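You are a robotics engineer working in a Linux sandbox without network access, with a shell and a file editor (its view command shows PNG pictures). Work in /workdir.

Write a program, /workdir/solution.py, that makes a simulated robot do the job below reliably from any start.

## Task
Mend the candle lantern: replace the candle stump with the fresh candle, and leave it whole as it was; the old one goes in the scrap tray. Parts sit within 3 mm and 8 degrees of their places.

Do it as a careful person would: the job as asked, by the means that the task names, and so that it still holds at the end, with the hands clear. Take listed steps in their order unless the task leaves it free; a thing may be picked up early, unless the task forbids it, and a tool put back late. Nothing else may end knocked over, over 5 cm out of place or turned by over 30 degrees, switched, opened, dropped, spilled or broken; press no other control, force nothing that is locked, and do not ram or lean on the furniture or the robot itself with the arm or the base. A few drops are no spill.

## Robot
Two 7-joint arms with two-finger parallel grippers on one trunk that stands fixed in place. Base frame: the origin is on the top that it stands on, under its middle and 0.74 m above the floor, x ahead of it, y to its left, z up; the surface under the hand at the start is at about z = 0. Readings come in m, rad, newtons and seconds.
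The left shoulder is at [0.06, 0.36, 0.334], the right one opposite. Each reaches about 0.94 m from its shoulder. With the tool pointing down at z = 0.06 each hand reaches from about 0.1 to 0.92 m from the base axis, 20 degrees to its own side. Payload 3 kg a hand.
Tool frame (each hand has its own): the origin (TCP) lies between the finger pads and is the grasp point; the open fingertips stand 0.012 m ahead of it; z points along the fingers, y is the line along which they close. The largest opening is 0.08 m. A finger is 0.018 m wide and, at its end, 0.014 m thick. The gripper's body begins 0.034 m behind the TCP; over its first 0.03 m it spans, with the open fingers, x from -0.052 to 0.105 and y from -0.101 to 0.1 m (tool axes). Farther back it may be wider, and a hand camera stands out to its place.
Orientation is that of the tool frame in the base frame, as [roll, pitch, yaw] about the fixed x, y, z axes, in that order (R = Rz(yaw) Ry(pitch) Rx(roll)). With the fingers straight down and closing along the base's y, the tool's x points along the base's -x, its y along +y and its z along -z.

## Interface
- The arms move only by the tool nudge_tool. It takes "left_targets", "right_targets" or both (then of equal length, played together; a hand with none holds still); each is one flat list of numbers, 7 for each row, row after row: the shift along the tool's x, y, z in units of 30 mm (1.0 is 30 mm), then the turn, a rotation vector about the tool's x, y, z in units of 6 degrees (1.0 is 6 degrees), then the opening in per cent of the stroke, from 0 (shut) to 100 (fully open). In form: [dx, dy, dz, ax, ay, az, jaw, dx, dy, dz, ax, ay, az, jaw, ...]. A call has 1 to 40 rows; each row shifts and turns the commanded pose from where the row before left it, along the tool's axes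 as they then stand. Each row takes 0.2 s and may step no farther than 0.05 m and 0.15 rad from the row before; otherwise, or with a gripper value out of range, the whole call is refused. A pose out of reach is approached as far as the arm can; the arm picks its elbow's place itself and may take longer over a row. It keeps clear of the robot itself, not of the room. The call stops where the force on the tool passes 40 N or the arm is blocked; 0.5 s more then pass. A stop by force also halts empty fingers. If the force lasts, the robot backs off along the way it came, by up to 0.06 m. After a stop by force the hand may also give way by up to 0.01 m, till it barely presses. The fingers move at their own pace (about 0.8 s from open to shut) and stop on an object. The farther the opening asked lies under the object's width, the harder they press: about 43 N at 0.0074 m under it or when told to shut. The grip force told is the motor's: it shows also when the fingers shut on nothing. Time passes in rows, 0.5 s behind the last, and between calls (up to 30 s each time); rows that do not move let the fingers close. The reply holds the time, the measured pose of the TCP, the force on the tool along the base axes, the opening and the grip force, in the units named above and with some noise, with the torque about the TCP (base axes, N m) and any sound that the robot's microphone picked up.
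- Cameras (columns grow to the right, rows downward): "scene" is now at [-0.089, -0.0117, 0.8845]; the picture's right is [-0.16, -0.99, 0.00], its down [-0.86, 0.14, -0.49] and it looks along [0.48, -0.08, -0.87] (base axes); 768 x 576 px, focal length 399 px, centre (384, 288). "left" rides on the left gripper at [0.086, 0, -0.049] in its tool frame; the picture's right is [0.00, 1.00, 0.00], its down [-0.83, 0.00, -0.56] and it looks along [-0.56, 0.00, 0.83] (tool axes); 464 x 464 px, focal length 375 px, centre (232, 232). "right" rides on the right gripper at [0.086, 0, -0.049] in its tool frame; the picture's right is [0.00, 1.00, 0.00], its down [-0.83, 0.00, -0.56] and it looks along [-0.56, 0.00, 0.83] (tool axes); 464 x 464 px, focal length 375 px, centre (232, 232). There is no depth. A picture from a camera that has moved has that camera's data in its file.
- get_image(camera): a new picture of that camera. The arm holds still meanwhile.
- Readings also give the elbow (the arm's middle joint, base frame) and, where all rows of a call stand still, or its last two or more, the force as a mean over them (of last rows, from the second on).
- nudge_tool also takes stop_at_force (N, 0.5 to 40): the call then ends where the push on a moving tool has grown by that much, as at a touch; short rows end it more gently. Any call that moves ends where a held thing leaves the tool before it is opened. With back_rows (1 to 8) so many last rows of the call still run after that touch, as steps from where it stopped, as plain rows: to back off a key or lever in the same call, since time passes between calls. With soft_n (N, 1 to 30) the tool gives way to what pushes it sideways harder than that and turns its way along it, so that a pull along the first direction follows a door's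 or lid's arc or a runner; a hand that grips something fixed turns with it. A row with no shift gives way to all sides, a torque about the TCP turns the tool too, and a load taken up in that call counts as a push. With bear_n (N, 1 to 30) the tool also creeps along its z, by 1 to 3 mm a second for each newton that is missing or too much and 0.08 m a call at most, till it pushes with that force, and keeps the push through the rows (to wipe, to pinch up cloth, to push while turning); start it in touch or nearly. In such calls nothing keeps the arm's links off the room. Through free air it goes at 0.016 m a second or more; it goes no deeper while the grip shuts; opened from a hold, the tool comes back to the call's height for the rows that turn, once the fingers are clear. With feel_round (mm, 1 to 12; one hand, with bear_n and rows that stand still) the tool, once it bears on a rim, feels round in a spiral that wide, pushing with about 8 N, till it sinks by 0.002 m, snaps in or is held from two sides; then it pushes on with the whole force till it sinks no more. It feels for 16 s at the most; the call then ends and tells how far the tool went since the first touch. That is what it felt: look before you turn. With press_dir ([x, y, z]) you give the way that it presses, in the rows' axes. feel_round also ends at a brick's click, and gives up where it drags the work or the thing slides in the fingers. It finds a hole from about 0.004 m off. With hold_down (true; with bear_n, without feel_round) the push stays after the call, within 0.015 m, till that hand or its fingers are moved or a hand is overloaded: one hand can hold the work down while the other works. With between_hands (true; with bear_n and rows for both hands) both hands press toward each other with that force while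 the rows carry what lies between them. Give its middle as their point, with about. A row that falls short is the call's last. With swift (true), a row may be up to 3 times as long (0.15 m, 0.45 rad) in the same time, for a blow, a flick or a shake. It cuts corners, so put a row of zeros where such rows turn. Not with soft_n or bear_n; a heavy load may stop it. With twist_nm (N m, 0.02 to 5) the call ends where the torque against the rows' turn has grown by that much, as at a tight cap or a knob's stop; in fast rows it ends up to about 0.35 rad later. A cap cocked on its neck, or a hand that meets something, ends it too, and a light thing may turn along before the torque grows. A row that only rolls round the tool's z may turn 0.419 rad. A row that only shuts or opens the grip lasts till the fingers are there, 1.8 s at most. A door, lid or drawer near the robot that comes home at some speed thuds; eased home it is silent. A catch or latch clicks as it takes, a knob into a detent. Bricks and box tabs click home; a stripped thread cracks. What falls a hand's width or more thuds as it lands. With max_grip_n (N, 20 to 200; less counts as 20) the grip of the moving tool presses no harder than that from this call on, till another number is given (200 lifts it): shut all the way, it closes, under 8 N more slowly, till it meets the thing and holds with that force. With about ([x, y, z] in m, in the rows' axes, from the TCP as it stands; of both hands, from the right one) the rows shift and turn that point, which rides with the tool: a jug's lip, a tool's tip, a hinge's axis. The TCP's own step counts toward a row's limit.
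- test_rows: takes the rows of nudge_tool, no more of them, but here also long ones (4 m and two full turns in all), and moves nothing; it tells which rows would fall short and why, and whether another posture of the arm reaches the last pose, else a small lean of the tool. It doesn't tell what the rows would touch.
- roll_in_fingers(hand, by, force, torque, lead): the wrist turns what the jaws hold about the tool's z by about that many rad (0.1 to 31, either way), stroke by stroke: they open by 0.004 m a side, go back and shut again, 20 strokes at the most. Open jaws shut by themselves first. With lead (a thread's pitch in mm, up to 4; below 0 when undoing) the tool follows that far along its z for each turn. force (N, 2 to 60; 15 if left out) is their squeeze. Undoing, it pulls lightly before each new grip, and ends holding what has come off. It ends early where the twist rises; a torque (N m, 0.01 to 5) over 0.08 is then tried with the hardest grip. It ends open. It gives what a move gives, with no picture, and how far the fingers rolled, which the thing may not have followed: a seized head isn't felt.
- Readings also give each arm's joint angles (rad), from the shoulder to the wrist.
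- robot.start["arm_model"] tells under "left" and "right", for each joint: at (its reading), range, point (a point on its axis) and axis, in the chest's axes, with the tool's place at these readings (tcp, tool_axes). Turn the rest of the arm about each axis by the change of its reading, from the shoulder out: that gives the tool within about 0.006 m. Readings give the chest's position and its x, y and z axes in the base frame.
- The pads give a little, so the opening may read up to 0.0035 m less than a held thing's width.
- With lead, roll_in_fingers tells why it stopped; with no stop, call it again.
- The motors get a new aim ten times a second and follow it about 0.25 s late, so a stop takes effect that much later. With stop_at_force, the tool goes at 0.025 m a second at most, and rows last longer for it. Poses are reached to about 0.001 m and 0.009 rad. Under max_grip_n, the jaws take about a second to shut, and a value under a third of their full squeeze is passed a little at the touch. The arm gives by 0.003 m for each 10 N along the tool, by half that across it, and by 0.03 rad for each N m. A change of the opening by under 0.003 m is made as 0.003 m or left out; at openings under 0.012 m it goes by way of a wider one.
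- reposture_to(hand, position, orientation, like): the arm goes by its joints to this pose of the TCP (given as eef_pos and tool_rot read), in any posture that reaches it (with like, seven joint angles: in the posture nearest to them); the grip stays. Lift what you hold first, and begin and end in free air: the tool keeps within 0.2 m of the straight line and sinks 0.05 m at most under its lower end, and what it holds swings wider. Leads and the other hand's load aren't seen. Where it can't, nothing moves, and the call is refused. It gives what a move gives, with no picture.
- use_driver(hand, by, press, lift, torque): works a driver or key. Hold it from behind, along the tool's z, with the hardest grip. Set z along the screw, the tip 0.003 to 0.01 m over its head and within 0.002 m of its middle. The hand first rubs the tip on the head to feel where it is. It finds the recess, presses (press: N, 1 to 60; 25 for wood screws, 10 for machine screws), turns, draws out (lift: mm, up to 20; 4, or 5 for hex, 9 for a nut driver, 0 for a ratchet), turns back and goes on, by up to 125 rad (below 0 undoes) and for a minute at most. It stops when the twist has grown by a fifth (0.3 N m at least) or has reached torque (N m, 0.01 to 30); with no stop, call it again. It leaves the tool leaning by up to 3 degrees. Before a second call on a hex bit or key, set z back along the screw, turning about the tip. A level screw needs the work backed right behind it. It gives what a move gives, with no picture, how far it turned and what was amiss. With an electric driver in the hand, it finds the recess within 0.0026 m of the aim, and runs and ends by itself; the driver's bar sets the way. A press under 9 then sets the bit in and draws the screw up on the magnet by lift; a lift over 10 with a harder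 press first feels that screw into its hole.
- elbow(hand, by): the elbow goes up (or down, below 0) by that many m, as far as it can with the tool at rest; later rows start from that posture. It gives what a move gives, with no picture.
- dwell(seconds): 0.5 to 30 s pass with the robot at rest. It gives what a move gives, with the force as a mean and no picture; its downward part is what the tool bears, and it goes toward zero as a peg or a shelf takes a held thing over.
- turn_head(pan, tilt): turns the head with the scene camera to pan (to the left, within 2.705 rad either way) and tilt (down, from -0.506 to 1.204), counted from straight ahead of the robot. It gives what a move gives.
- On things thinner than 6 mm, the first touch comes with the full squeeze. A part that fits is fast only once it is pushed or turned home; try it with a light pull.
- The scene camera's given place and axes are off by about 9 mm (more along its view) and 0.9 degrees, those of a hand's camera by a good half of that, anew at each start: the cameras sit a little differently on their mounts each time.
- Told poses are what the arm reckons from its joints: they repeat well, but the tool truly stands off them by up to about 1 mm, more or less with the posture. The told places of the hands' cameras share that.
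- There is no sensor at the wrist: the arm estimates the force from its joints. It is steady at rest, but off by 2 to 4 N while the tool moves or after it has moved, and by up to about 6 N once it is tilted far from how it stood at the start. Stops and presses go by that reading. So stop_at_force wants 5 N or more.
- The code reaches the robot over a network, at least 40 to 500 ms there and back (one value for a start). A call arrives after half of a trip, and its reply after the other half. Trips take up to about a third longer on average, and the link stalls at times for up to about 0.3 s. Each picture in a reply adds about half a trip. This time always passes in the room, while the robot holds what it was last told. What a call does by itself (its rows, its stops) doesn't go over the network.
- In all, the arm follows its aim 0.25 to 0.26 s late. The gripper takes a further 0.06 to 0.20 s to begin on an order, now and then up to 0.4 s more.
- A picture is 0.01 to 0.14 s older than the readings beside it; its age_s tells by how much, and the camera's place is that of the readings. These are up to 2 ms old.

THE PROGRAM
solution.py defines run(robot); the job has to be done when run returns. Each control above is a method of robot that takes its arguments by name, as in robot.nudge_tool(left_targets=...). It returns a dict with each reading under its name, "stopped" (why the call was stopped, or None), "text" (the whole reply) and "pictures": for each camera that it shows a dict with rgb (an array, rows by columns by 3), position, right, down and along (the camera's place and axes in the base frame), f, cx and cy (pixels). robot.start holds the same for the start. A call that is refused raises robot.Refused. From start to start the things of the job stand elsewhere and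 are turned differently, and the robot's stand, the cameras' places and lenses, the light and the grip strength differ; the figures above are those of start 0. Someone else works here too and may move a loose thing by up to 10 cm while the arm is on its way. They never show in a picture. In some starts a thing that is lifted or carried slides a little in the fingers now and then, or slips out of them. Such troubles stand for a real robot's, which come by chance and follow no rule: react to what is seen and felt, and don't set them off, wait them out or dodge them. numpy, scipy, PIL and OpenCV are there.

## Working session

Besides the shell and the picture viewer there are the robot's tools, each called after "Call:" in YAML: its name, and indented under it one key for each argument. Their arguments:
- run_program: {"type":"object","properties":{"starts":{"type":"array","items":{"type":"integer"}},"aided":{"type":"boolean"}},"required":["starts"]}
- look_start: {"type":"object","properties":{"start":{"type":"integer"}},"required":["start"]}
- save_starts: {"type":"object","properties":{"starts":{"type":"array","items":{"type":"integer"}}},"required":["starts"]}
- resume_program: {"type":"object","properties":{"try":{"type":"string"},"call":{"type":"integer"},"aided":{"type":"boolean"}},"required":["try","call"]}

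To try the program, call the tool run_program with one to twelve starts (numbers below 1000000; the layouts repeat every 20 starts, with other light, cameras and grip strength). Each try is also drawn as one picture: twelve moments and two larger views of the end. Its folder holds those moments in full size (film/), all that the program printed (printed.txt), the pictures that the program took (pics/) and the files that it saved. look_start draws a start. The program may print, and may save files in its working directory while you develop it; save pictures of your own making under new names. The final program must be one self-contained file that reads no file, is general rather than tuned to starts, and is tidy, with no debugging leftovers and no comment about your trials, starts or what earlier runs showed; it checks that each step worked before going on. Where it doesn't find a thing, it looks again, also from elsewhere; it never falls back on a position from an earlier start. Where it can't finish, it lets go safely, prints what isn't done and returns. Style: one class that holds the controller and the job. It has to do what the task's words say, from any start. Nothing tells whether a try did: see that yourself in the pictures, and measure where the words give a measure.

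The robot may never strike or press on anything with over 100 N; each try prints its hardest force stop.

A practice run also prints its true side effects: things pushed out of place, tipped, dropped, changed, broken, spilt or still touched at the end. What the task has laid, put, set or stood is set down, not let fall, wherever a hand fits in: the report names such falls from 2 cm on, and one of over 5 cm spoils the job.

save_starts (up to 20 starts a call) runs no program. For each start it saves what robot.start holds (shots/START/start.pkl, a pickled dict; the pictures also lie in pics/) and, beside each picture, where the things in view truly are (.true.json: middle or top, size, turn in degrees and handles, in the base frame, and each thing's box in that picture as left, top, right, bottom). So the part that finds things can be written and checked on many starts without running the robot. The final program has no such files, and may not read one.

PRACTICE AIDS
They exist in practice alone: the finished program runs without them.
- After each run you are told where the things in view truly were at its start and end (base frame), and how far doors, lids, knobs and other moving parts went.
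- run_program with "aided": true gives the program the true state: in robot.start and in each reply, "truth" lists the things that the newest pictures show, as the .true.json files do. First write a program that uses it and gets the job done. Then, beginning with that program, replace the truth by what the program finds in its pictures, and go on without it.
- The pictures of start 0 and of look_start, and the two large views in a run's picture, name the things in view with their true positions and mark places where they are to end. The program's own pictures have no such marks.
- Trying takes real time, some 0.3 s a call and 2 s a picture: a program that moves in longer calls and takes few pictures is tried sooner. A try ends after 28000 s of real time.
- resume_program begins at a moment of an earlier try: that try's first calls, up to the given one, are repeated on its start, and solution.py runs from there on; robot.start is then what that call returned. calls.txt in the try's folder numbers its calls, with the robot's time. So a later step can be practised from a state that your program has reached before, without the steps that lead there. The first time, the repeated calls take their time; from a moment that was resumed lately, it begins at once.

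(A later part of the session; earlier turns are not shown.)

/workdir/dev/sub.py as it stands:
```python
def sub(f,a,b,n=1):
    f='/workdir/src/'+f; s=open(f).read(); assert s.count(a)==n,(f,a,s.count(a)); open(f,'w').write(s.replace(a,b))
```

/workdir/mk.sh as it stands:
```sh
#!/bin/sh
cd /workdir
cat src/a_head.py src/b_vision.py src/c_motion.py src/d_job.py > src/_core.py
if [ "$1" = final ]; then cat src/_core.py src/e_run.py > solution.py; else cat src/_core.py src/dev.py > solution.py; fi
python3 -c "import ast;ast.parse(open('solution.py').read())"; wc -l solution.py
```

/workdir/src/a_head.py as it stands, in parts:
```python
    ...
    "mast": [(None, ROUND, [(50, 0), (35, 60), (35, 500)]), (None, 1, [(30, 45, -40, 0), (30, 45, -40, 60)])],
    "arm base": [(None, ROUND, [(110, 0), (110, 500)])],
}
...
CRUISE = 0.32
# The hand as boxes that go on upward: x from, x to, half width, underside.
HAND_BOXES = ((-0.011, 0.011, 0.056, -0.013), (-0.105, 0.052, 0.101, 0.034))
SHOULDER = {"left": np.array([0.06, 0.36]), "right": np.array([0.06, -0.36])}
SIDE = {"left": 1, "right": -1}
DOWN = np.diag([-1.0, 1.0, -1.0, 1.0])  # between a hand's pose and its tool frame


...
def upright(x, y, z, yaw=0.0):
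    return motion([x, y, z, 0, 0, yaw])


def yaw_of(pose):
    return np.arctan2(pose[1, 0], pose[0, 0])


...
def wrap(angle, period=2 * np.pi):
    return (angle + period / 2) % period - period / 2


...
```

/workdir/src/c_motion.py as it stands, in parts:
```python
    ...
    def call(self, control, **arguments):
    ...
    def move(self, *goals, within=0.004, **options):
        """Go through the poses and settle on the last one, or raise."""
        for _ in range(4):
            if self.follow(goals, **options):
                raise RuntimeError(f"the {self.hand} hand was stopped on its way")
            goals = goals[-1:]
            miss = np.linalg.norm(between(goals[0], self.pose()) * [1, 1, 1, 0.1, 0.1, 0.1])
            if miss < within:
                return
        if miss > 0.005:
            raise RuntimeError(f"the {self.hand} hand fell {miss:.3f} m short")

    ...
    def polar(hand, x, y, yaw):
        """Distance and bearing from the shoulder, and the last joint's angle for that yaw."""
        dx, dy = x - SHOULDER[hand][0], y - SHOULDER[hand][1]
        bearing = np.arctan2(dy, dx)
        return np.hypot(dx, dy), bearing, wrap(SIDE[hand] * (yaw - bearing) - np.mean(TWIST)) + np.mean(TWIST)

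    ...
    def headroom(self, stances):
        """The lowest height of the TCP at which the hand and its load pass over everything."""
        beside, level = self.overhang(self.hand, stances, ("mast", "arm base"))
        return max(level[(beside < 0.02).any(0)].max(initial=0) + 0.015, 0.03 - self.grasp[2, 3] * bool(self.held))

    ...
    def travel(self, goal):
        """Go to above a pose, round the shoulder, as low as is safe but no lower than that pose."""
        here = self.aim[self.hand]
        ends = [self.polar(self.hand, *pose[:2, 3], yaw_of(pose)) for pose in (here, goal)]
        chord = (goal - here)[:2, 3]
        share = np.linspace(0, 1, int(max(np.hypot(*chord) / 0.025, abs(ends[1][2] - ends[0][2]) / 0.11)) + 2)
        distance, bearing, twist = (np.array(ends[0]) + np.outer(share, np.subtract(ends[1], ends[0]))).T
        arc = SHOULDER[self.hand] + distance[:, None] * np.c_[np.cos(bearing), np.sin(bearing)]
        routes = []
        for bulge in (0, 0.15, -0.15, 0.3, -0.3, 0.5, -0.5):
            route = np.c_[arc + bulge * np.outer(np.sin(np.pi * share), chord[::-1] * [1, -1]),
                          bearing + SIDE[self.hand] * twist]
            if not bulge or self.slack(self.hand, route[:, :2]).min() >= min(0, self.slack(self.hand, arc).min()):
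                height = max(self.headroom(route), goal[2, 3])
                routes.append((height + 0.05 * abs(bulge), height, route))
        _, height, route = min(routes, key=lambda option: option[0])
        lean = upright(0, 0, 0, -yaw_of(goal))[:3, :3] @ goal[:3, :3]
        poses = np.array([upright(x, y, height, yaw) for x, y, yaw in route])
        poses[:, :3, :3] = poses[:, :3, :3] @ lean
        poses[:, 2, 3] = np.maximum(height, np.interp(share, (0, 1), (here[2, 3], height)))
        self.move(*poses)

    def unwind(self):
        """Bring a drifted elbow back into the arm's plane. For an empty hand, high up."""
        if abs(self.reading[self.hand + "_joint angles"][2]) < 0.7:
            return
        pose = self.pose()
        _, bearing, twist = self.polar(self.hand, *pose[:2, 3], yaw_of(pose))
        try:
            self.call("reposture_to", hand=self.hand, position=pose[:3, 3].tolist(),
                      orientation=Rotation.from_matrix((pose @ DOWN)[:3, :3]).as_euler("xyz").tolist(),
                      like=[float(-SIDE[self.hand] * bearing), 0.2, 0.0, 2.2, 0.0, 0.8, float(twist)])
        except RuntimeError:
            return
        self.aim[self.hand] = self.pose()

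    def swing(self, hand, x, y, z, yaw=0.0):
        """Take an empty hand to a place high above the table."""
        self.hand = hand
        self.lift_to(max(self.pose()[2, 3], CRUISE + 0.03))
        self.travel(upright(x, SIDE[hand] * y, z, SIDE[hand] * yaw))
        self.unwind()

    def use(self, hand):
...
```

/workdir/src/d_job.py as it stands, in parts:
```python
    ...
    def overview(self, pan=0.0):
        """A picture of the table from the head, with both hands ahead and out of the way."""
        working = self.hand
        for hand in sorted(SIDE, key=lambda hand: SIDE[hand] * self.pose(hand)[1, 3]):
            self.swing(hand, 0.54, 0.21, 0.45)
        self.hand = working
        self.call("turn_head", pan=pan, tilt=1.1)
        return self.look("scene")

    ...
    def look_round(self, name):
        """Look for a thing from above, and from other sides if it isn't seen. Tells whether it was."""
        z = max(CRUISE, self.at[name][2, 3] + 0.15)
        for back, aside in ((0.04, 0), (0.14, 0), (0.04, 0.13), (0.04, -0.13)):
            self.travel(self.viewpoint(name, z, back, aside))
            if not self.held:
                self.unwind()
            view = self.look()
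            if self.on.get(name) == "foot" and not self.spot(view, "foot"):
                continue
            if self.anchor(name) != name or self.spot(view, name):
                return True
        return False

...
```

```bash
cd /workdir; cat runs/008*/printed.txt | cut -c1-220
```

```text
[-0.929, -0.042, -0.251, 0.967, -0.021, 2.21, 0.007] [0.21  0.748 0.743]
rep right [ 0.988  0.2    0.     2.2    0.     0.8   -0.012] [0.963, -0.182, 0.028, 2.229, -0.002, 1.096, -0.005] 0.8000000000000007
rep left [ 1.318  0.    -2.522  0.9    0.     2.3   -0.004] [-2.07, -0.066, 0.787, 0.984, 0.063, 2.201, -0.045] 4.300000000000001
(0.109, 0.17) 0.5 ['ok', 'ok', 'ok', 'ok']
(0.109, 0.17) 1.3 ['ok', 'ok', 'ok', 'ok']
(0.109, 0.17) 2.1 ['ok', 'ok', 'ok', 'ok']
(0.109, 0.17) 2.88 ['ok', 'ok', 'ok', 'ok']
rep left [ 0.804  0.    -2.007  0.9    0.     2.3   -0.004] [0.651, 0.119, -2.026, 0.979, 0.133, 2.208, -0.094] 6.5
(0.194, 0.221) 0.5 ['ok', 'ok', 'ok', 'ok']
(0.194, 0.221) 1.3 ['ok', 'ok', 'ok', 'ok']
(0.194, 0.221) 2.1 ['ok', 'ok', 'ok', 'ok']
(0.194, 0.221) 2.88 ['ok', 'ok', 'ok', 'ok']
rep left [ 0.504  0.    -1.708  0.9    0.     2.3   -0.004] [0.651, 0.117, -2.026, 0.979, 0.133, 2.208, -0.094] 2.1000000000000014
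(0.223, 0.27) 0.5 ['ok', 'ok', 'ok', 'ok']
(0.223, 0.27) 1.3 ['ok', 'ok', 'ok', 'ok']
(0.223, 0.27) 2.1 ['ok', 'ok', 'ok', 'ok']
(0.223, 0.27) 2.88 ['ok', 'ok', 'ok', 'ok']
rep left [1.008 0.2   0.    2.2   0.    0.8   0.008] [0.897, -0.023, 0.11, 2.049, 0.003, 1.117, 0.003] 1.2000000000000028
rep right [-0.075  0.    -1.129  0.9    0.     2.3   -0.004] [-0.093, -0.093, -0.986, 0.986, -0.096, 2.201, 0.068] 2.200000000000003
(0.26, -0.375) -0.5 [" the robot's body; short by 0.003 m ", ' the other arm; short by 0.01 m and ', 'ok', 'ok', 'ok']
(0.26, -0.375) -1.3 ['ok', ' the other arm; short by 0.012 m and', 'ok', 'ok', 'ok']
(0.26, -0.375) -2.1 ['ok', 'ok', 'ok', 'ok', 'ok']
(0.26, -0.375) -2.88 ['ok', 'ok', 'ok', 'ok', 'ok']
rep right [ 0.925  0.    -2.129  0.9    0.     2.3   -0.004] [0.745, 0.096, -2.082, 0.976, 0.103, 2.208, -0.079] 4.099999999999994
(0.176, -0.206) -0.5 [" the robot's body; short by 0.019 m ", 'ok', 'ok', 'ok', 'ok']
(0.176, -0.206) -1.3 ['ok', 'ok', 'ok', 'ok', 'ok']
(0.176, -0.206) -2.1 ['ok', 'ok', 'ok', 'ok', 'ok']
(0.176, -0.206) -2.88 ['ok', 'ok', 'ok', 'ok', 'ok']
```

View /workdir/runs/008_start15/film.png

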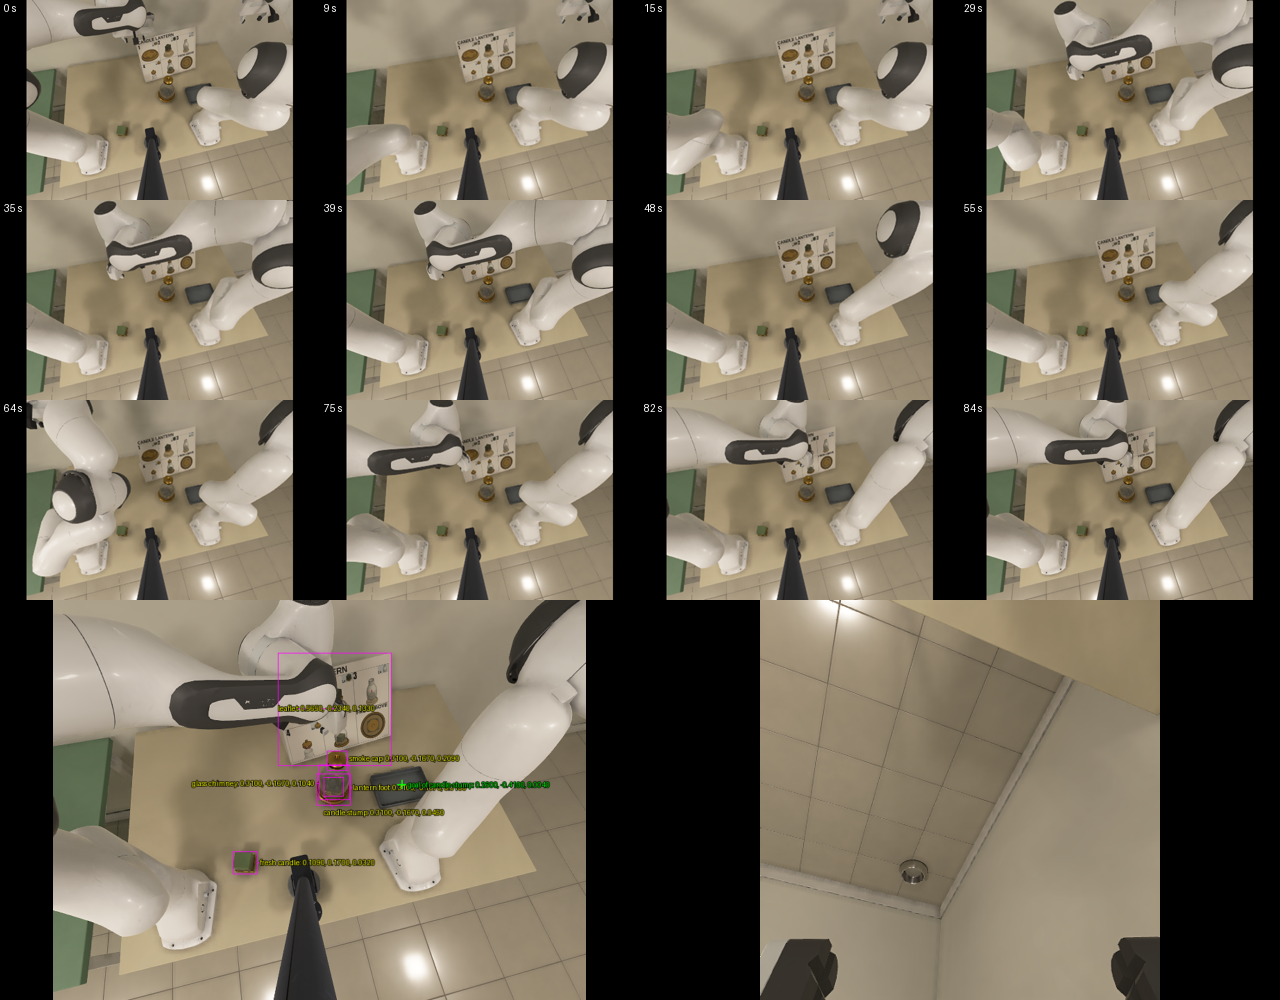

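```bash
cd /workdir; python3 - <<'E'
import sys; sys.path.insert(0,'dev')
from sub import sub
sub('a_head.py','[(110, 0), (110, 500)]','[(98, 0), (98, 500)]')
sub('a_head.py','HAND_BOXES = ((-0.011, 0.011, 0.056, -0.013), (-0.105, 0.052, 0.101, 0.034))','HAND_BOXES = ((-0.011, 0.011, 0.056, -0.013), (-0.04, 0.04, 0.101, 0.034), (-0.105, 0.052, 0.05, 0.034))')
s=open('src/c_motion.py').read()
s=s[:s.index('    def unwind(self)')]+'''    def reposture(self, hand, facing, bend):
        """Keep an empty hand where it is, but turn its shoulder to face that way. A refusal does no harm."""
        pose = self.pose(hand)
        _, bearing, twist = self.polar(hand, *pose[:2, 3], yaw_of(pose))
        like = [-SIDE[hand] * facing, 0, SIDE[hand] * (facing - bearing), bend, 0, 3.2 - bend, twist]
        try:
            self.call("reposture_to", hand=hand, position=pose[:3, 3].tolist(), like=np.array(like).tolist(),
                      orientation=Rotation.from_matrix((pose @ DOWN)[:3, :3]).as_euler("xyz").tolist())
        except RuntimeError:
            return
        self.aim[hand] = self.pose(hand)

    def unwind(self):
        """Bring a drifted elbow back into the arm's plane, if the hand is empty and high up."""
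        joints, pose = self.reading[self.hand + "_joint angles"], self.pose()
        if abs(joints[2]) > 0.7 and not self.held and pose[2, 3] > CRUISE - 0.01:
            self.reposture(self.hand, self.polar(self.hand, *pose[:2, 3], 0)[1], joints[3])

    def make_way(self, idle, xy):
        """Turn the idle arm's shoulder so that its narrow side faces a place nearby."""
        distance, bearing, _ = self.polar(idle, *xy, 0)
        joints = self.reading[idle + "_joint angles"]
        if distance < 0.32 and abs(wrap(bearing + SIDE[idle] * joints[0], np.pi)) > 0.35:
            self.reposture(idle, bearing, joints[3])

    def stow(self, hand):
        """Raise an empty hand up and out to its side."""
        rest = upright(0.23, SIDE[hand] * 0.73, 0.74, SIDE[hand] * 1.1)
        if np.linalg.norm((self.pose(hand) - rest)[:3, 3]) > 0.05:
            working, self.hand = self.hand, hand
            self.travel(upright(0, 0, -0.25) @ rest)
            self.move(rest, within=0.02)
            self.hand = working

    def use(self, hand):
        """Make this the working hand, with the other one stowed."""
        self.stow(OTHER[hand])
        self.hand = hand
        self.unwind()

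'''
s=s.replace('''        here = self.aim[self.hand]
        ends =''','''        self.make_way(OTHER[self.hand], goal[:2, 3])
        here = self.aim[self.hand]
        ends =''')
s=s.replace('''        height = max(self.headroom(route), goal[2, 3])''','''        height = max(self.headroom(route), goal[2, 3])''')
s=s.replace('''        if miss > 0.005:
''','''        if miss > max(within, 0.005):
''')
open('src/c_motion.py','w').write(s)
sub('a_head.py','SIDE = {"left": 1, "right": -1}\n','SIDE = {"left": 1, "right": -1}\nOTHER = {"left": "right", "right": "left"}\n')
sub('d_job.py','''        """A picture of the table from the head, with both hands ahead and out of the way."""
        working = self.hand
        for hand in sorted(SIDE, key=lambda hand: SIDE[hand] * self.pose(hand)[1, 3]):
            self.swing(hand, 0.54, 0.21, 0.45)
        self.hand = working
''','''        """A picture of the table from the head, with both arms out of the way."""
        for hand in SIDE:
            self.stow(hand)
            self.make_way(hand, SHOULDER[hand] + (0.2, -0.15 * SIDE[hand]))
''')
sub('d_job.py','''            if not self.held:
                self.unwind()
''','''            self.unwind()
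''')
E
./mk.sh; cd dev; python3 plan.py
```

```text
943 solution.py
0 cap>tab r 46/51 h206 | chi>tab r 46/54 h89 | stu>tra l 43/20 h41 | can>foo l 36/44 h46 | chi>foo r 46/54 h95 | cap>foo r 41/56 h213
1 cap>tab l 45/53 h206 | chi>tab l 46/52 h89 | stu>tra l 40/17 h41 | can>foo r 14/44 h46 | chi>foo r 27/55 h95 | cap>foo l 44/55 h213
2 cap>tab l 45/48 h206 | chi>tab l 46/49 h89 | stu>tra l 41/36 h41 | can>foo r 38/42 h46 | chi>foo l 40/54 h95 | cap>foo l 38/55 h213Traceback (most recent call last):
  File "<string>", line 332, in call
AttributeError: 'R' object has no attribute 'reposture_to'

During handling of the above exception, another exception occurred:

Traceback (most recent call last):
  File "/workdir/dev/plan.py", line 28, in <module>
    got=[]; m.move=lambda *g,**k:got.extend(g); m.travel(t@upright(0,0,0.03,sp)@np.linalg.inv(m.grasp))
                                                ~~~~~~~~^^^^^^^^^^^^^^^^^^^^^^^^^^^^^^^^^^^^^^^^^^^^^^^
  File "<string>", line 445, in travel
  File "<string>", line 489, in make_way
  File "<string>", line 472, in reposture
  File "<string>", line 333, in call
AttributeError: 'R' object has no attribute 'Refused'
```

View /tmp/m.png

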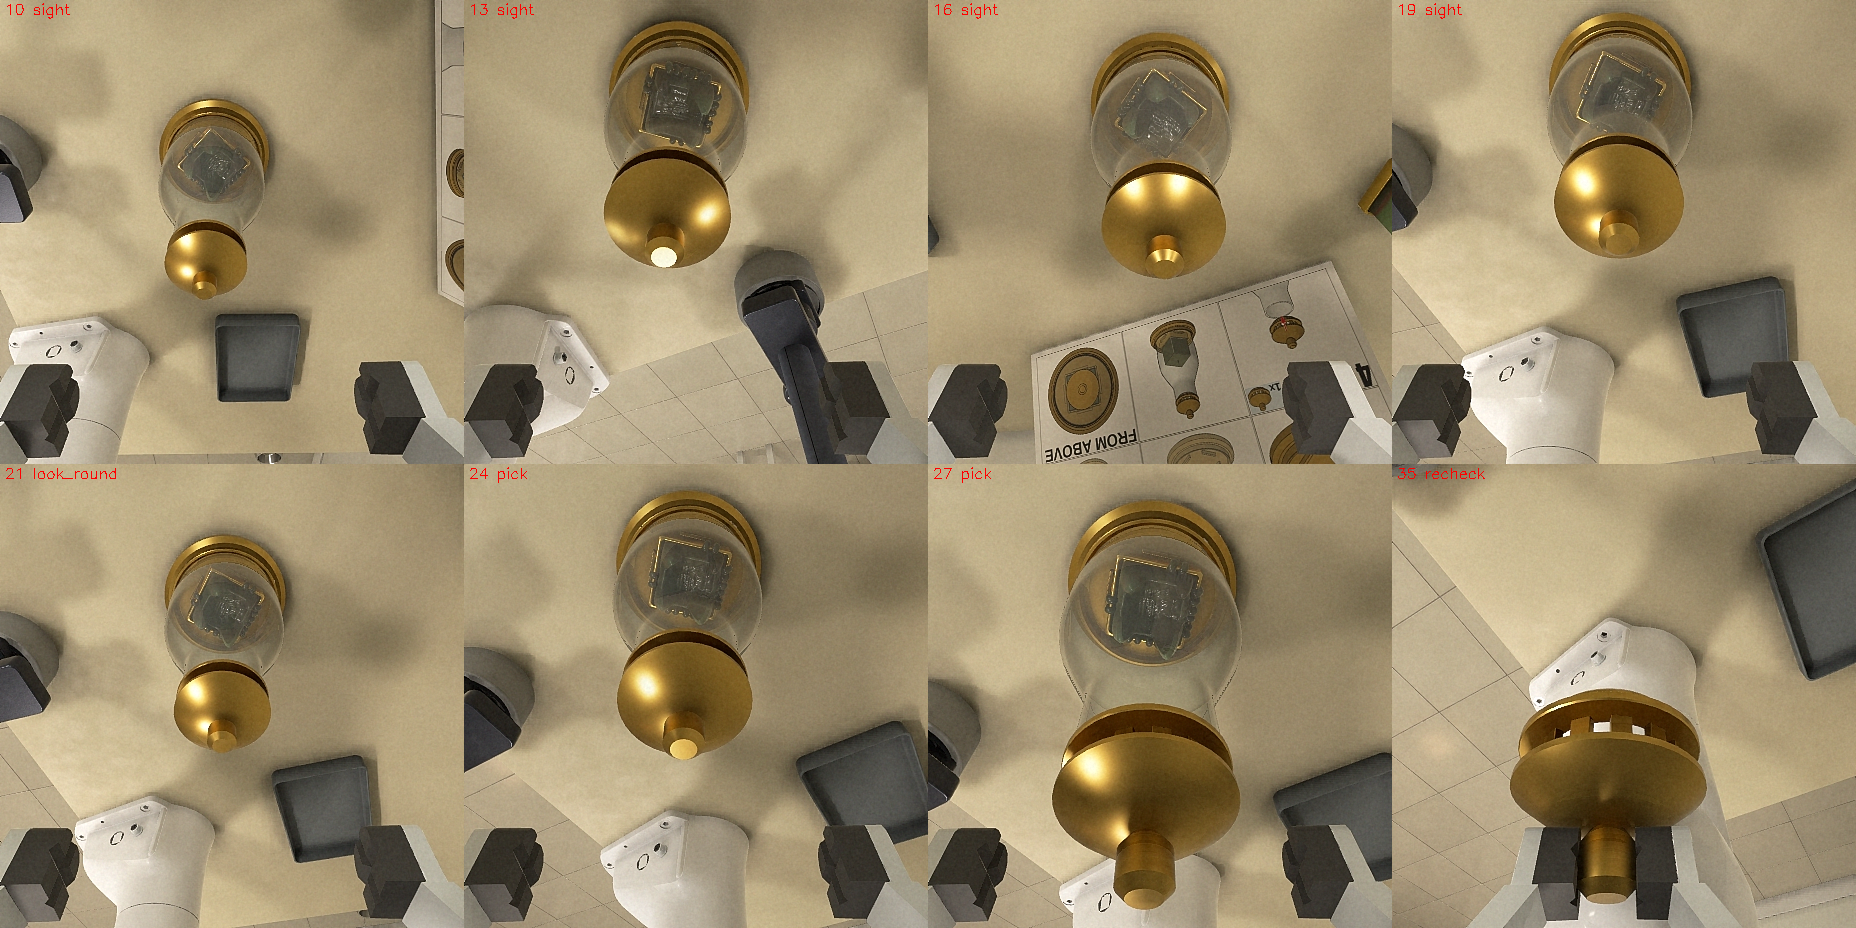

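```bash
cd /workdir && ls . src dev && cat mk.sh && cat src/a_head.py src/b_vision.py
```

```text
.:
dev
mk.sh
pics
runs
shots
solution.py
src
start0

dev:
ba.py
base.py
cal0.npy
e1.py
e2.py
e3.py
geo.py
hough.py
kin.py
lg.py
mont.py
plan.py
prof.py
sub.py

src:
_core.py
a_head.py
b_vision.py
c_motion.py
d_job.py
dev.py
e_run.py
x1.py
#!/bin/sh
cd /workdir
cat src/a_head.py src/b_vision.py src/c_motion.py src/d_job.py > src/_core.py
if [ "$1" = final ]; then cat src/_core.py src/e_run.py > solution.py; else cat src/_core.py src/dev.py > solution.py; fi
python3 -c "import ast;ast.parse(open('solution.py').read())"; wc -l solution.py
"""Mend the candle lantern: cap and chimney off, stump to the scrap tray, fresh candle in, all back on.

Things are found by fitting the outlines of their shapes to the pictures. Poses are 4 x 4 matrices in
the base frame. A thing's origin is the middle of its underside. A hand's pose has its origin at the
TCP, with z up and x the way its camera looks.
"""
import cv2
import numpy as np
from scipy.optimize import least_squares
from scipy.spatial.transform import Rotation

# Each shape is a list of convex pieces: material, corner radius, and rings of (half width, height)
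# or (half length, half width, offset in y, height), all in mm.
ROUND = 1000
PAN = [("brass", 2.5, [(29, 0), (29, 17)]), ("wax", 1, [(27, 17)])]
SHAPES = {
    "foot": [("brass", ROUND, [(62, 0), (62, 11), (57, 16)]), ("brass", ROUND, [(53.5, 16), (53.5, 25)])],
    "chimney": [("glass", ROUND, [(48, 0), (48, 10), (51, 35), (52, 55), (50, 82), (27, 136)]),
                ("glass", ROUND, [(27, 136), (27, 175)])],
    "cap": [("brass", ROUND, [(22, 0), (22, 21)]), ("brass", ROUND, [(29, 8), (29, 11)]),
            ("brass", ROUND, [(29, 21), (29, 23), (18, 31), (5, 35)]),
            ("brass", ROUND, [(5, 35), (8, 39), (8, 48), (5, 52)])],
    "candle": PAN + [("wax", 1, [(25.3, 17), (25.3, 64)])],
    "stump": PAN + [("wax", 3, [(25.3, 17), (25.3, 36)]), (None, 3, [(26, 36), (26, 58)])],
    "tray": [("steel", 12, [(100, 65, 0, 0), (100, 65, 0, 26)])],
    "leaflet": [("paper", 1, [(210, 96, 0, 0), (210, 2, 57, 265)])],
    "finger": [(None, 1, [(11, 17, 0, -13), (11, 17, 0, 25)])],
    "mast": [(None, ROUND, [(50, 0), (35, 60), (35, 500)]), (None, 1, [(30, 45, -40, 0), (30, 45, -40, 60)])],
    "arm base": [(None, ROUND, [(98, 0), (98, 500)])],
}
# Rows: yellowness, greenness and brightness, from the logarithms of red, green and blue.
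TONES = np.array([[0.5, 0.5, -1], [-1, 1, 0], [1 / 3, 1 / 3, 1 / 3]], np.float32)
# Weights on these tones that make a material stand out from the table by about 1.
CONTRAST = {"brass": (2.5, 0, 0), "wax": (0, 5, 0), "steel": (-2, 0, -0.4), "paper": (-10, 0, 0),
            "glass": (-12, 12, 0)}

GRIP_HEIGHT = {"cap": 0.0485, "chimney": 0.157, "stump": 0.027, "candle": 0.038}
GRIP_WIDTH = {"cap": 0.015, "chimney": 0.053, "stump": 0.056, "candle": 0.050}
SEAT_HEIGHT = {"cap": 0.183, "chimney": 0.016, "stump": 0.016, "candle": 0.016}
SQUARE = ("stump", "candle")
TRAY_FLOOR = 0.004

REACH = (0.30, 0.78)  # from the shoulder's axis, with the fingers down
TWIST = (-2.7, 1.2)  # of the last joint
CRUISE = 0.32
# The hand as boxes that go on upward: x from, x to, half width, underside.
HAND_BOXES = ((-0.011, 0.011, 0.056, -0.013), (-0.04, 0.04, 0.101, 0.034), (-0.105, 0.052, 0.05, 0.034))
SHOULDER = {"left": np.array([0.06, 0.36]), "right": np.array([0.06, -0.36])}
SIDE = {"left": 1, "right": -1}
OTHER = {"left": "right", "right": "left"}
DOWN = np.diag([-1.0, 1.0, -1.0, 1.0])  # between a hand's pose and its tool frame


def motion(vectors):
    """Poses from rows of a shift and a rotation vector."""
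    vectors = np.asarray(vectors, float)
    poses = np.zeros(vectors.shape[:-1] + (4, 4))
    poses[..., :3, :3] = Rotation.from_rotvec(vectors[..., 3:]).as_matrix()
    poses[..., :3, 3] = vectors[..., :3]
    poses[..., 3, 3] = 1
    return poses


def between(first, second):
    """Shift and rotation vector from one pose to another, in the axes of the first."""
    step = np.linalg.inv(first) @ second
    return np.r_[step[:3, 3], Rotation.from_matrix(step[:3, :3]).as_rotvec()]


def upright(x, y, z, yaw=0.0):
    return motion([x, y, z, 0, 0, yaw])


def yaw_of(pose):
    return np.arctan2(pose[1, 0], pose[0, 0])


def apply(pose, points):
    return points @ pose[:3, :3].T + pose[:3, 3]


def wrap(angle, period=2 * np.pi):
    return (angle + period / 2) % period - period / 2


def grid(*axes):
    return np.stack(np.meshgrid(*axes, indexing="ij"), -1).reshape(-1, len(axes))


class LanternMender:
    def __init__(self, robot):
        self.robot = robot
        self.reading = robot.start
        self.pieces = {name: [(material, self.rings(corner, rings)) for material, corner, rings in shape]
                       for name, shape in SHAPES.items()}
        self.clouds = {name: self.cloud(name) for name in SHAPES}
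        self.mount = {camera: np.eye(4) for camera in ("scene", "left", "right")}
        self.calibrated = set()
        self.hand = "left"
        self.aim = {hand: self.pose(hand) for hand in SIDE}
        self.jaw = 100.0
        self.at = {}  # poses of the things
        self.on = {"cap": "foot", "chimney": "foot", "stump": "foot", "candle": "table"}
        self.held = None
        self.grasp = np.eye(4)  # pose of the held thing in the hand
        self.spin = None  # the foot's yaw when it was first seen
        self.bare = None

    # ---------------------------------------------------------------- shapes

    @staticmethod
    def rings(corner, sizes):
        """Points round each ring of a piece: rectangles with rounded corners, or circles."""
        angles = np.arange(96) * np.pi / 48
        square = np.c_[np.cos(angles), np.sin(angles)]
        square /= np.abs(square).max(1, keepdims=True)
        rings = []
        for size in sizes:
            *half, offset, z = size if len(size) == 4 else (size[0], size[0], 0, size[1])
            radius = min(corner, *half)
            core = np.clip(square * half, radius - np.array(half), np.array(half) - radius)
            out = square * half - core
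            ring = core + radius * out / np.linalg.norm(out, axis=1, keepdims=True)
            rings.append(np.c_[ring + [0, offset], np.full(len(ring), z)])
        return np.array(rings) / 1000

    def cloud(self, name):
        """Points all over a thing, about 15 mm apart."""
        points = np.vstack([np.linspace(low, high, int((high - low)[0, 2] / 0.015) + 2).reshape(-1, 3)
                            for _, rings in self.pieces[name] for low, high in zip(rings, rings[1:])])
        points = points[np.argsort(-points[:, 2])]
        return points[np.unique(np.round(points[:, :2] / 0.012), axis=0, return_index=True)[1]]

    def stack(self, name):
        """A thing, what it sits on, and all else that sits there."""
        base = self.on[name] if self.on.get(name) in ("foot", "tray") else name
        return [base] + [part for part, under in self.on.items() if under == base]

    def believe(self, name, pose):
        """Take a new pose for a thing; what sits on it goes along."""
        for part, under in self.on.items():
            if under == name and part in self.at:
                self.at[part] = pose @ np.linalg.inv(self.at[name]) @ self.at[part]
        self.at[name] = pose

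    # ---------------------------------------------------------------- pictures

    def look(self, camera=None):
        camera = camera or self.hand
        return self.develop(camera, self.call("get_image", camera=camera)["pictures"][camera])

    def develop(self, camera, picture):
        pose = np.eye(4)
        pose[:3] = np.stack([picture[key] for key in ("right", "down", "along", "position")], 1)
        light = np.log(cv2.GaussianBlur(picture["rgb"].astype(np.float32), (0, 0), 0.7) + 8)
        fingers = [self.pose() @ upright(0, side * (self.gap() / 2 + 0.016), 0)
                   for side in (-1, 1) if camera != "scene"]
        return {"camera": camera, "pose": pose, "f": picture["f"], "tones": light @ TONES.T,
                "centre": np.array([picture["cx"], picture["cy"]]) - 0.5, "fingers": fingers}

    def project(self, view, points, mount=None):
        eye = view["pose"] @ (self.mount[view["camera"]] if mount is None else mount)
        seen = (points - eye[:3, 3]) @ eye[:3, :3]
        return view["centre"] + view["f"] * seen[..., :2] / np.maximum(seen[..., 2:], 0.02)

    @staticmethod
    def sample(image, pixels):
        pixels = pixels.astype(np.float32)
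        return cv2.remap(image, pixels[..., 0], pixels[..., 1], cv2.INTER_LINEAR, borderValue=(np.nan,) * 3)

    def unhidden(self, view, name):
        """The picture's tones, blanked where the fingers or other opaque things are."""
        others = [("finger", pose) for pose in view["fingers"]]
        if name != self.held or name == "chimney":
            others += [(other, pose) for other, pose in self.at.items()
                       if other not in self.stack(name) + ["chimney"]]
        hidden = np.zeros(view["tones"].shape[:2], np.uint8)
        for other, pose in others:
            for _, rings in self.pieces[other]:
                pixels = self.project(view, apply(pose, rings.reshape(-1, 3)))
                cv2.fillConvexPoly(hidden, cv2.convexHull(pixels.astype(np.int32)), 1)
        tones = view["tones"].copy()
        tones[cv2.dilate(hidden, np.ones((5, 5), np.uint8)) > 0] = np.nan
        return tones

    def outline(self, view, name, pose, spacing):
        """Points of a thing's outlines in its own frame, their outward normals and their contrasts."""
        hulls = []
        for material, rings in self.pieces[name]:
            vertices = rings.reshape(-1, 3)
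            pixels = self.project(view, apply(pose, vertices))
            order = cv2.convexHull(pixels.astype(np.float32), returnPoints=False)[:, 0]
            order = np.r_[order, order[0]]
            sides = np.diff(pixels[order], axis=0)
            lengths = np.hypot(*sides.T) + 1e-9
            normals = sides[:, ::-1] * [1, -1] / lengths[:, None]
            hulls.append((material, vertices[order], np.r_[0, np.cumsum(lengths)], normals,
                          (pixels[order[1:]] * normals).sum(1)))
        found = []
        for index, (material, corners, run, normals, _) in enumerate(hulls):
            if material is None:
                continue
            marks = np.linspace(0, run[-1], min(int(run[-1] / spacing) + 4, 500), endpoint=False)
            points = np.stack([np.interp(marks, run, axis) for axis in corners.T], 1)
            pixels = self.project(view, apply(pose, points))
            keep = np.ones(len(marks), bool)
            for other, (other_material, _, _, other_normals, limits) in enumerate(hulls):
                if other > index or (other < index and other_material == material):
                    keep &= (pixels @ other_normals.T - limits).max(1) > 0
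            found.append(np.c_[points, normals[np.searchsorted(run, marks, "right") - 1],
                               np.tile(CONTRAST[material], (len(marks), 1))][keep])
        return np.split(np.vstack(found), [3, 5], axis=1)

    def edges(self, view, tones, name, pose, reach):
        """Pair outline points with edges up to `reach` pixels off; also count the points in sight."""
        points, normals, contrast = self.outline(view, name, pose, 3)
        pixels = self.project(view, apply(pose, points))
        offsets = np.arange(-reach - 2, reach + 2.1, 0.5)
        across = self.sample(tones, pixels[:, None] + offsets[:, None] * normals[:, None])
        cue = (across * contrast[:, None]).sum(2)
        slope = cue[:, 2:-6] - cue[:, 6:-2]
        offsets = offsets[4:-4]
        in_sight = np.isfinite(slope[:, len(offsets) // 2])
        slope = np.nan_to_num(slope).clip(0)
        peak = (np.minimum(slope, 0.6 + 0.1 * slope) * np.exp(-0.5 * (offsets / reach) ** 2)).argmax(1)
        near = slope ** 2 * (np.abs(offsets - offsets[peak, None]) <= 1.5) + 1e-12
        offset = near @ offsets / near.sum(1)
        good = in_sight & (slope[np.arange(len(peak)), peak] > 0.2)
        found = (pixels + offset[:, None] * normals)[good]
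        return (view, points[good], normals[good], found), offset[good], in_sight.sum()

    def misfit(self, match, pose, mount=None):
        view, points, normals, found = match
        return ((self.project(view, apply(pose, points), mount) - found) * normals).sum(1)

    def fit(self, view, tones, name, pose, freedom):
        """Draw a pose to the edges along the given motions; also give the share of the outline that fits."""
        for reach in (8, 5, 3, 3):
            match, _, _ = self.edges(view, tones, name, pose, reach)
            step = least_squares(lambda x: np.r_[self.misfit(match, pose @ motion(x @ freedom)), x],
                                 np.zeros(len(freedom)), loss="soft_l1", f_scale=0.5, max_nfev=12).x
            pose = pose @ motion(step @ freedom)
        _, offsets, in_sight = self.edges(view, tones, name, pose, 3)
        return pose, np.sum(np.abs(offsets) < 1.5) / (in_sight + 10)

    def search(self, view, name, anchors, shifts, freedom):
        """The best fit among the anchor poses, each shifted in all the given ways."""
        tones = self.unhidden(view, name)
        leads = []
        for anchor in anchors:
            points, normals, contrast = self.outline(view, name, anchor, 5)
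            pick = slice(None, None, len(points) // 100 + 1)
            pixels = self.project(view, apply(anchor, points[pick]) + shifts[:, None])
            width = np.clip(np.median(np.linalg.norm(pixels[1] - pixels[0], axis=1)), 2, 8) * normals[pick]
            step = self.sample(tones, pixels - width) - self.sample(tones, pixels + width)
            step = (step * contrast[pick]).sum(2).clip(-0.3, 0.7)
            score = np.nansum(step, 1) / (np.isfinite(step).sum(1) + 0.3 * step.shape[1])
            leads.append((score.max(), upright(*shifts[score.argmax()]) @ anchor))
        leads.sort(key=lambda lead: -lead[0])
        return max((self.fit(view, tones, name, pose, freedom) for _, pose in leads[:4]), key=lambda fit: fit[1])

    @staticmethod
    def standing(name):
        """The motions that are open to a thing that stands upright."""
        return np.diag([0.01, 0.01, 0, 0, 0, 0.2])[[0, 1] if name in ("foot", "chimney", "cap") else [0, 1, 5]]

    def scan(self, view, name, around, radius):
        """Search a square round a pose for a thing that stands upright at that height."""
        turns = {"stump": np.arange(-45, 45, 11.25), "candle": np.arange(-45, 45, 11.25),
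                 "tray": np.arange(-90, 90, 12), "leaflet": np.arange(-42, 43, 7)}.get(name, [0])
        tile = np.arange(-8, 9) * np.clip(np.linalg.norm((view["pose"] - around)[:3, 3]) * 0.008, 0.002, 0.005)
        count = int(np.ceil(radius / np.ptp(tile) - 0.5))
        tiles = np.arange(-count, count + 1) * np.ptp(tile)
        anchors = [upright(x, y, 0) @ around @ upright(0, 0, 0, yaw)
                   for x, y, yaw in grid(tiles, tiles, np.radians(turns))]
        return self.search(view, name, anchors, grid(tile, tile, [0]), self.standing(name))

    def seat_yaw(self, view):
        """The foot's yaw, from the straight edges of its ribs or of the pan that sits between them."""
        foot = self.at["foot"]
        filled = any(self.on[name] == "foot" for name in SQUARE)
        lines = grid([0.027, 0.029] if filled else [0.0305, 0.033],
                     np.linspace(-1, 1, 25) * (0.024 if filled else 0.013), [0.033 if filled else 0.020])
        yaws = np.radians(np.arange(0, 360, 0.5))
        points = np.array([apply(foot @ upright(0, 0, 0, yaw), lines) for yaw in yaws])
        pixels = self.project(view, points).reshape(len(yaws), 2, -1, 2)
        along = pixels[:, :, -1:] - pixels[:, :, :1]
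        normals = along[..., ::-1] * [1, -1] / np.linalg.norm(along, axis=-1, keepdims=True)
        light = np.ascontiguousarray(self.unhidden(view, "foot")[..., 2])
        sides = [self.sample(light, (pixels + sign * normals).reshape(len(yaws), -1, 2)) for sign in (-1, 1)]
        step = np.nan_to_num(np.sqrt(np.abs(sides[0] - sides[1])))
        score = step.mean(1).reshape(4, -1).mean(0) + 1e-9
        off_peak = wrap(yaws[:len(score)] - yaws[score.argmax()], np.pi / 2)
        weight = (score - 0.5 * (score.max() + np.median(score))).clip(1e-12) * (np.abs(off_peak) < 0.1)
        turn = wrap(yaws[score.argmax()] + off_peak @ weight / weight.sum(), np.pi / 2)
        return turn, score.max() / np.median(score)

    def spot(self, view, name, radius=0.13):
        """Measure a thing where it is believed to be, else search round there. Tells whether it was seen."""
        pose, share = self.fit(view, self.unhidden(view, name), name, self.at[name], self.standing(name))
        if share < 0.45:
            pose, share = self.scan(view, name, self.at[name], radius)
        if share < 0.35:
            return False
        self.believe(name, pose)
        if name == "foot" and "chimney" not in (self.held, *self.stack("foot")):
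            turn, clearness = self.seat_yaw(view)
            if clearness > 1.25:
                self.believe(name, pose @ upright(0, 0, 0, turn))
                self.spin = self.spin if self.spin is not None else yaw_of(self.at[name])
        return True

    def spot_held(self, view):
        """Measure how the held thing lies in the fingers: it may have slid or swung between the pads."""
        name, hand = self.held, self.pose()
        to_thing = self.grasp[:3, :3].T
        swing = np.r_[np.cross(to_thing[:, 1], to_thing @ self.grasp[:3, 3]), to_thing[:, 1]]
        freedom = np.array([np.r_[to_thing[:, 0], 0, 0, 0] * 0.001, np.r_[to_thing[:, 2], 0, 0, 0] * 0.001,
                            swing * 0.01])
        pose, share = self.fit(view, self.unhidden(view, name), name, self.at[name], freedom)
        if share < 0.5:
            anchors = [hand @ motion([0, 0, 0, 0, pitch, 0]) @ self.grasp for pitch in np.linspace(-0.3, 0.3, 21)]
            steps = np.arange(-10, 11) * 0.0012
            pose, share = self.search(view, name, anchors, grid(steps, [0], steps) @ hand[:3, :3].T, freedom)
        if share > 0.35:
            self.grasp, self.at[name] = np.linalg.inv(hand) @ pose, pose
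```

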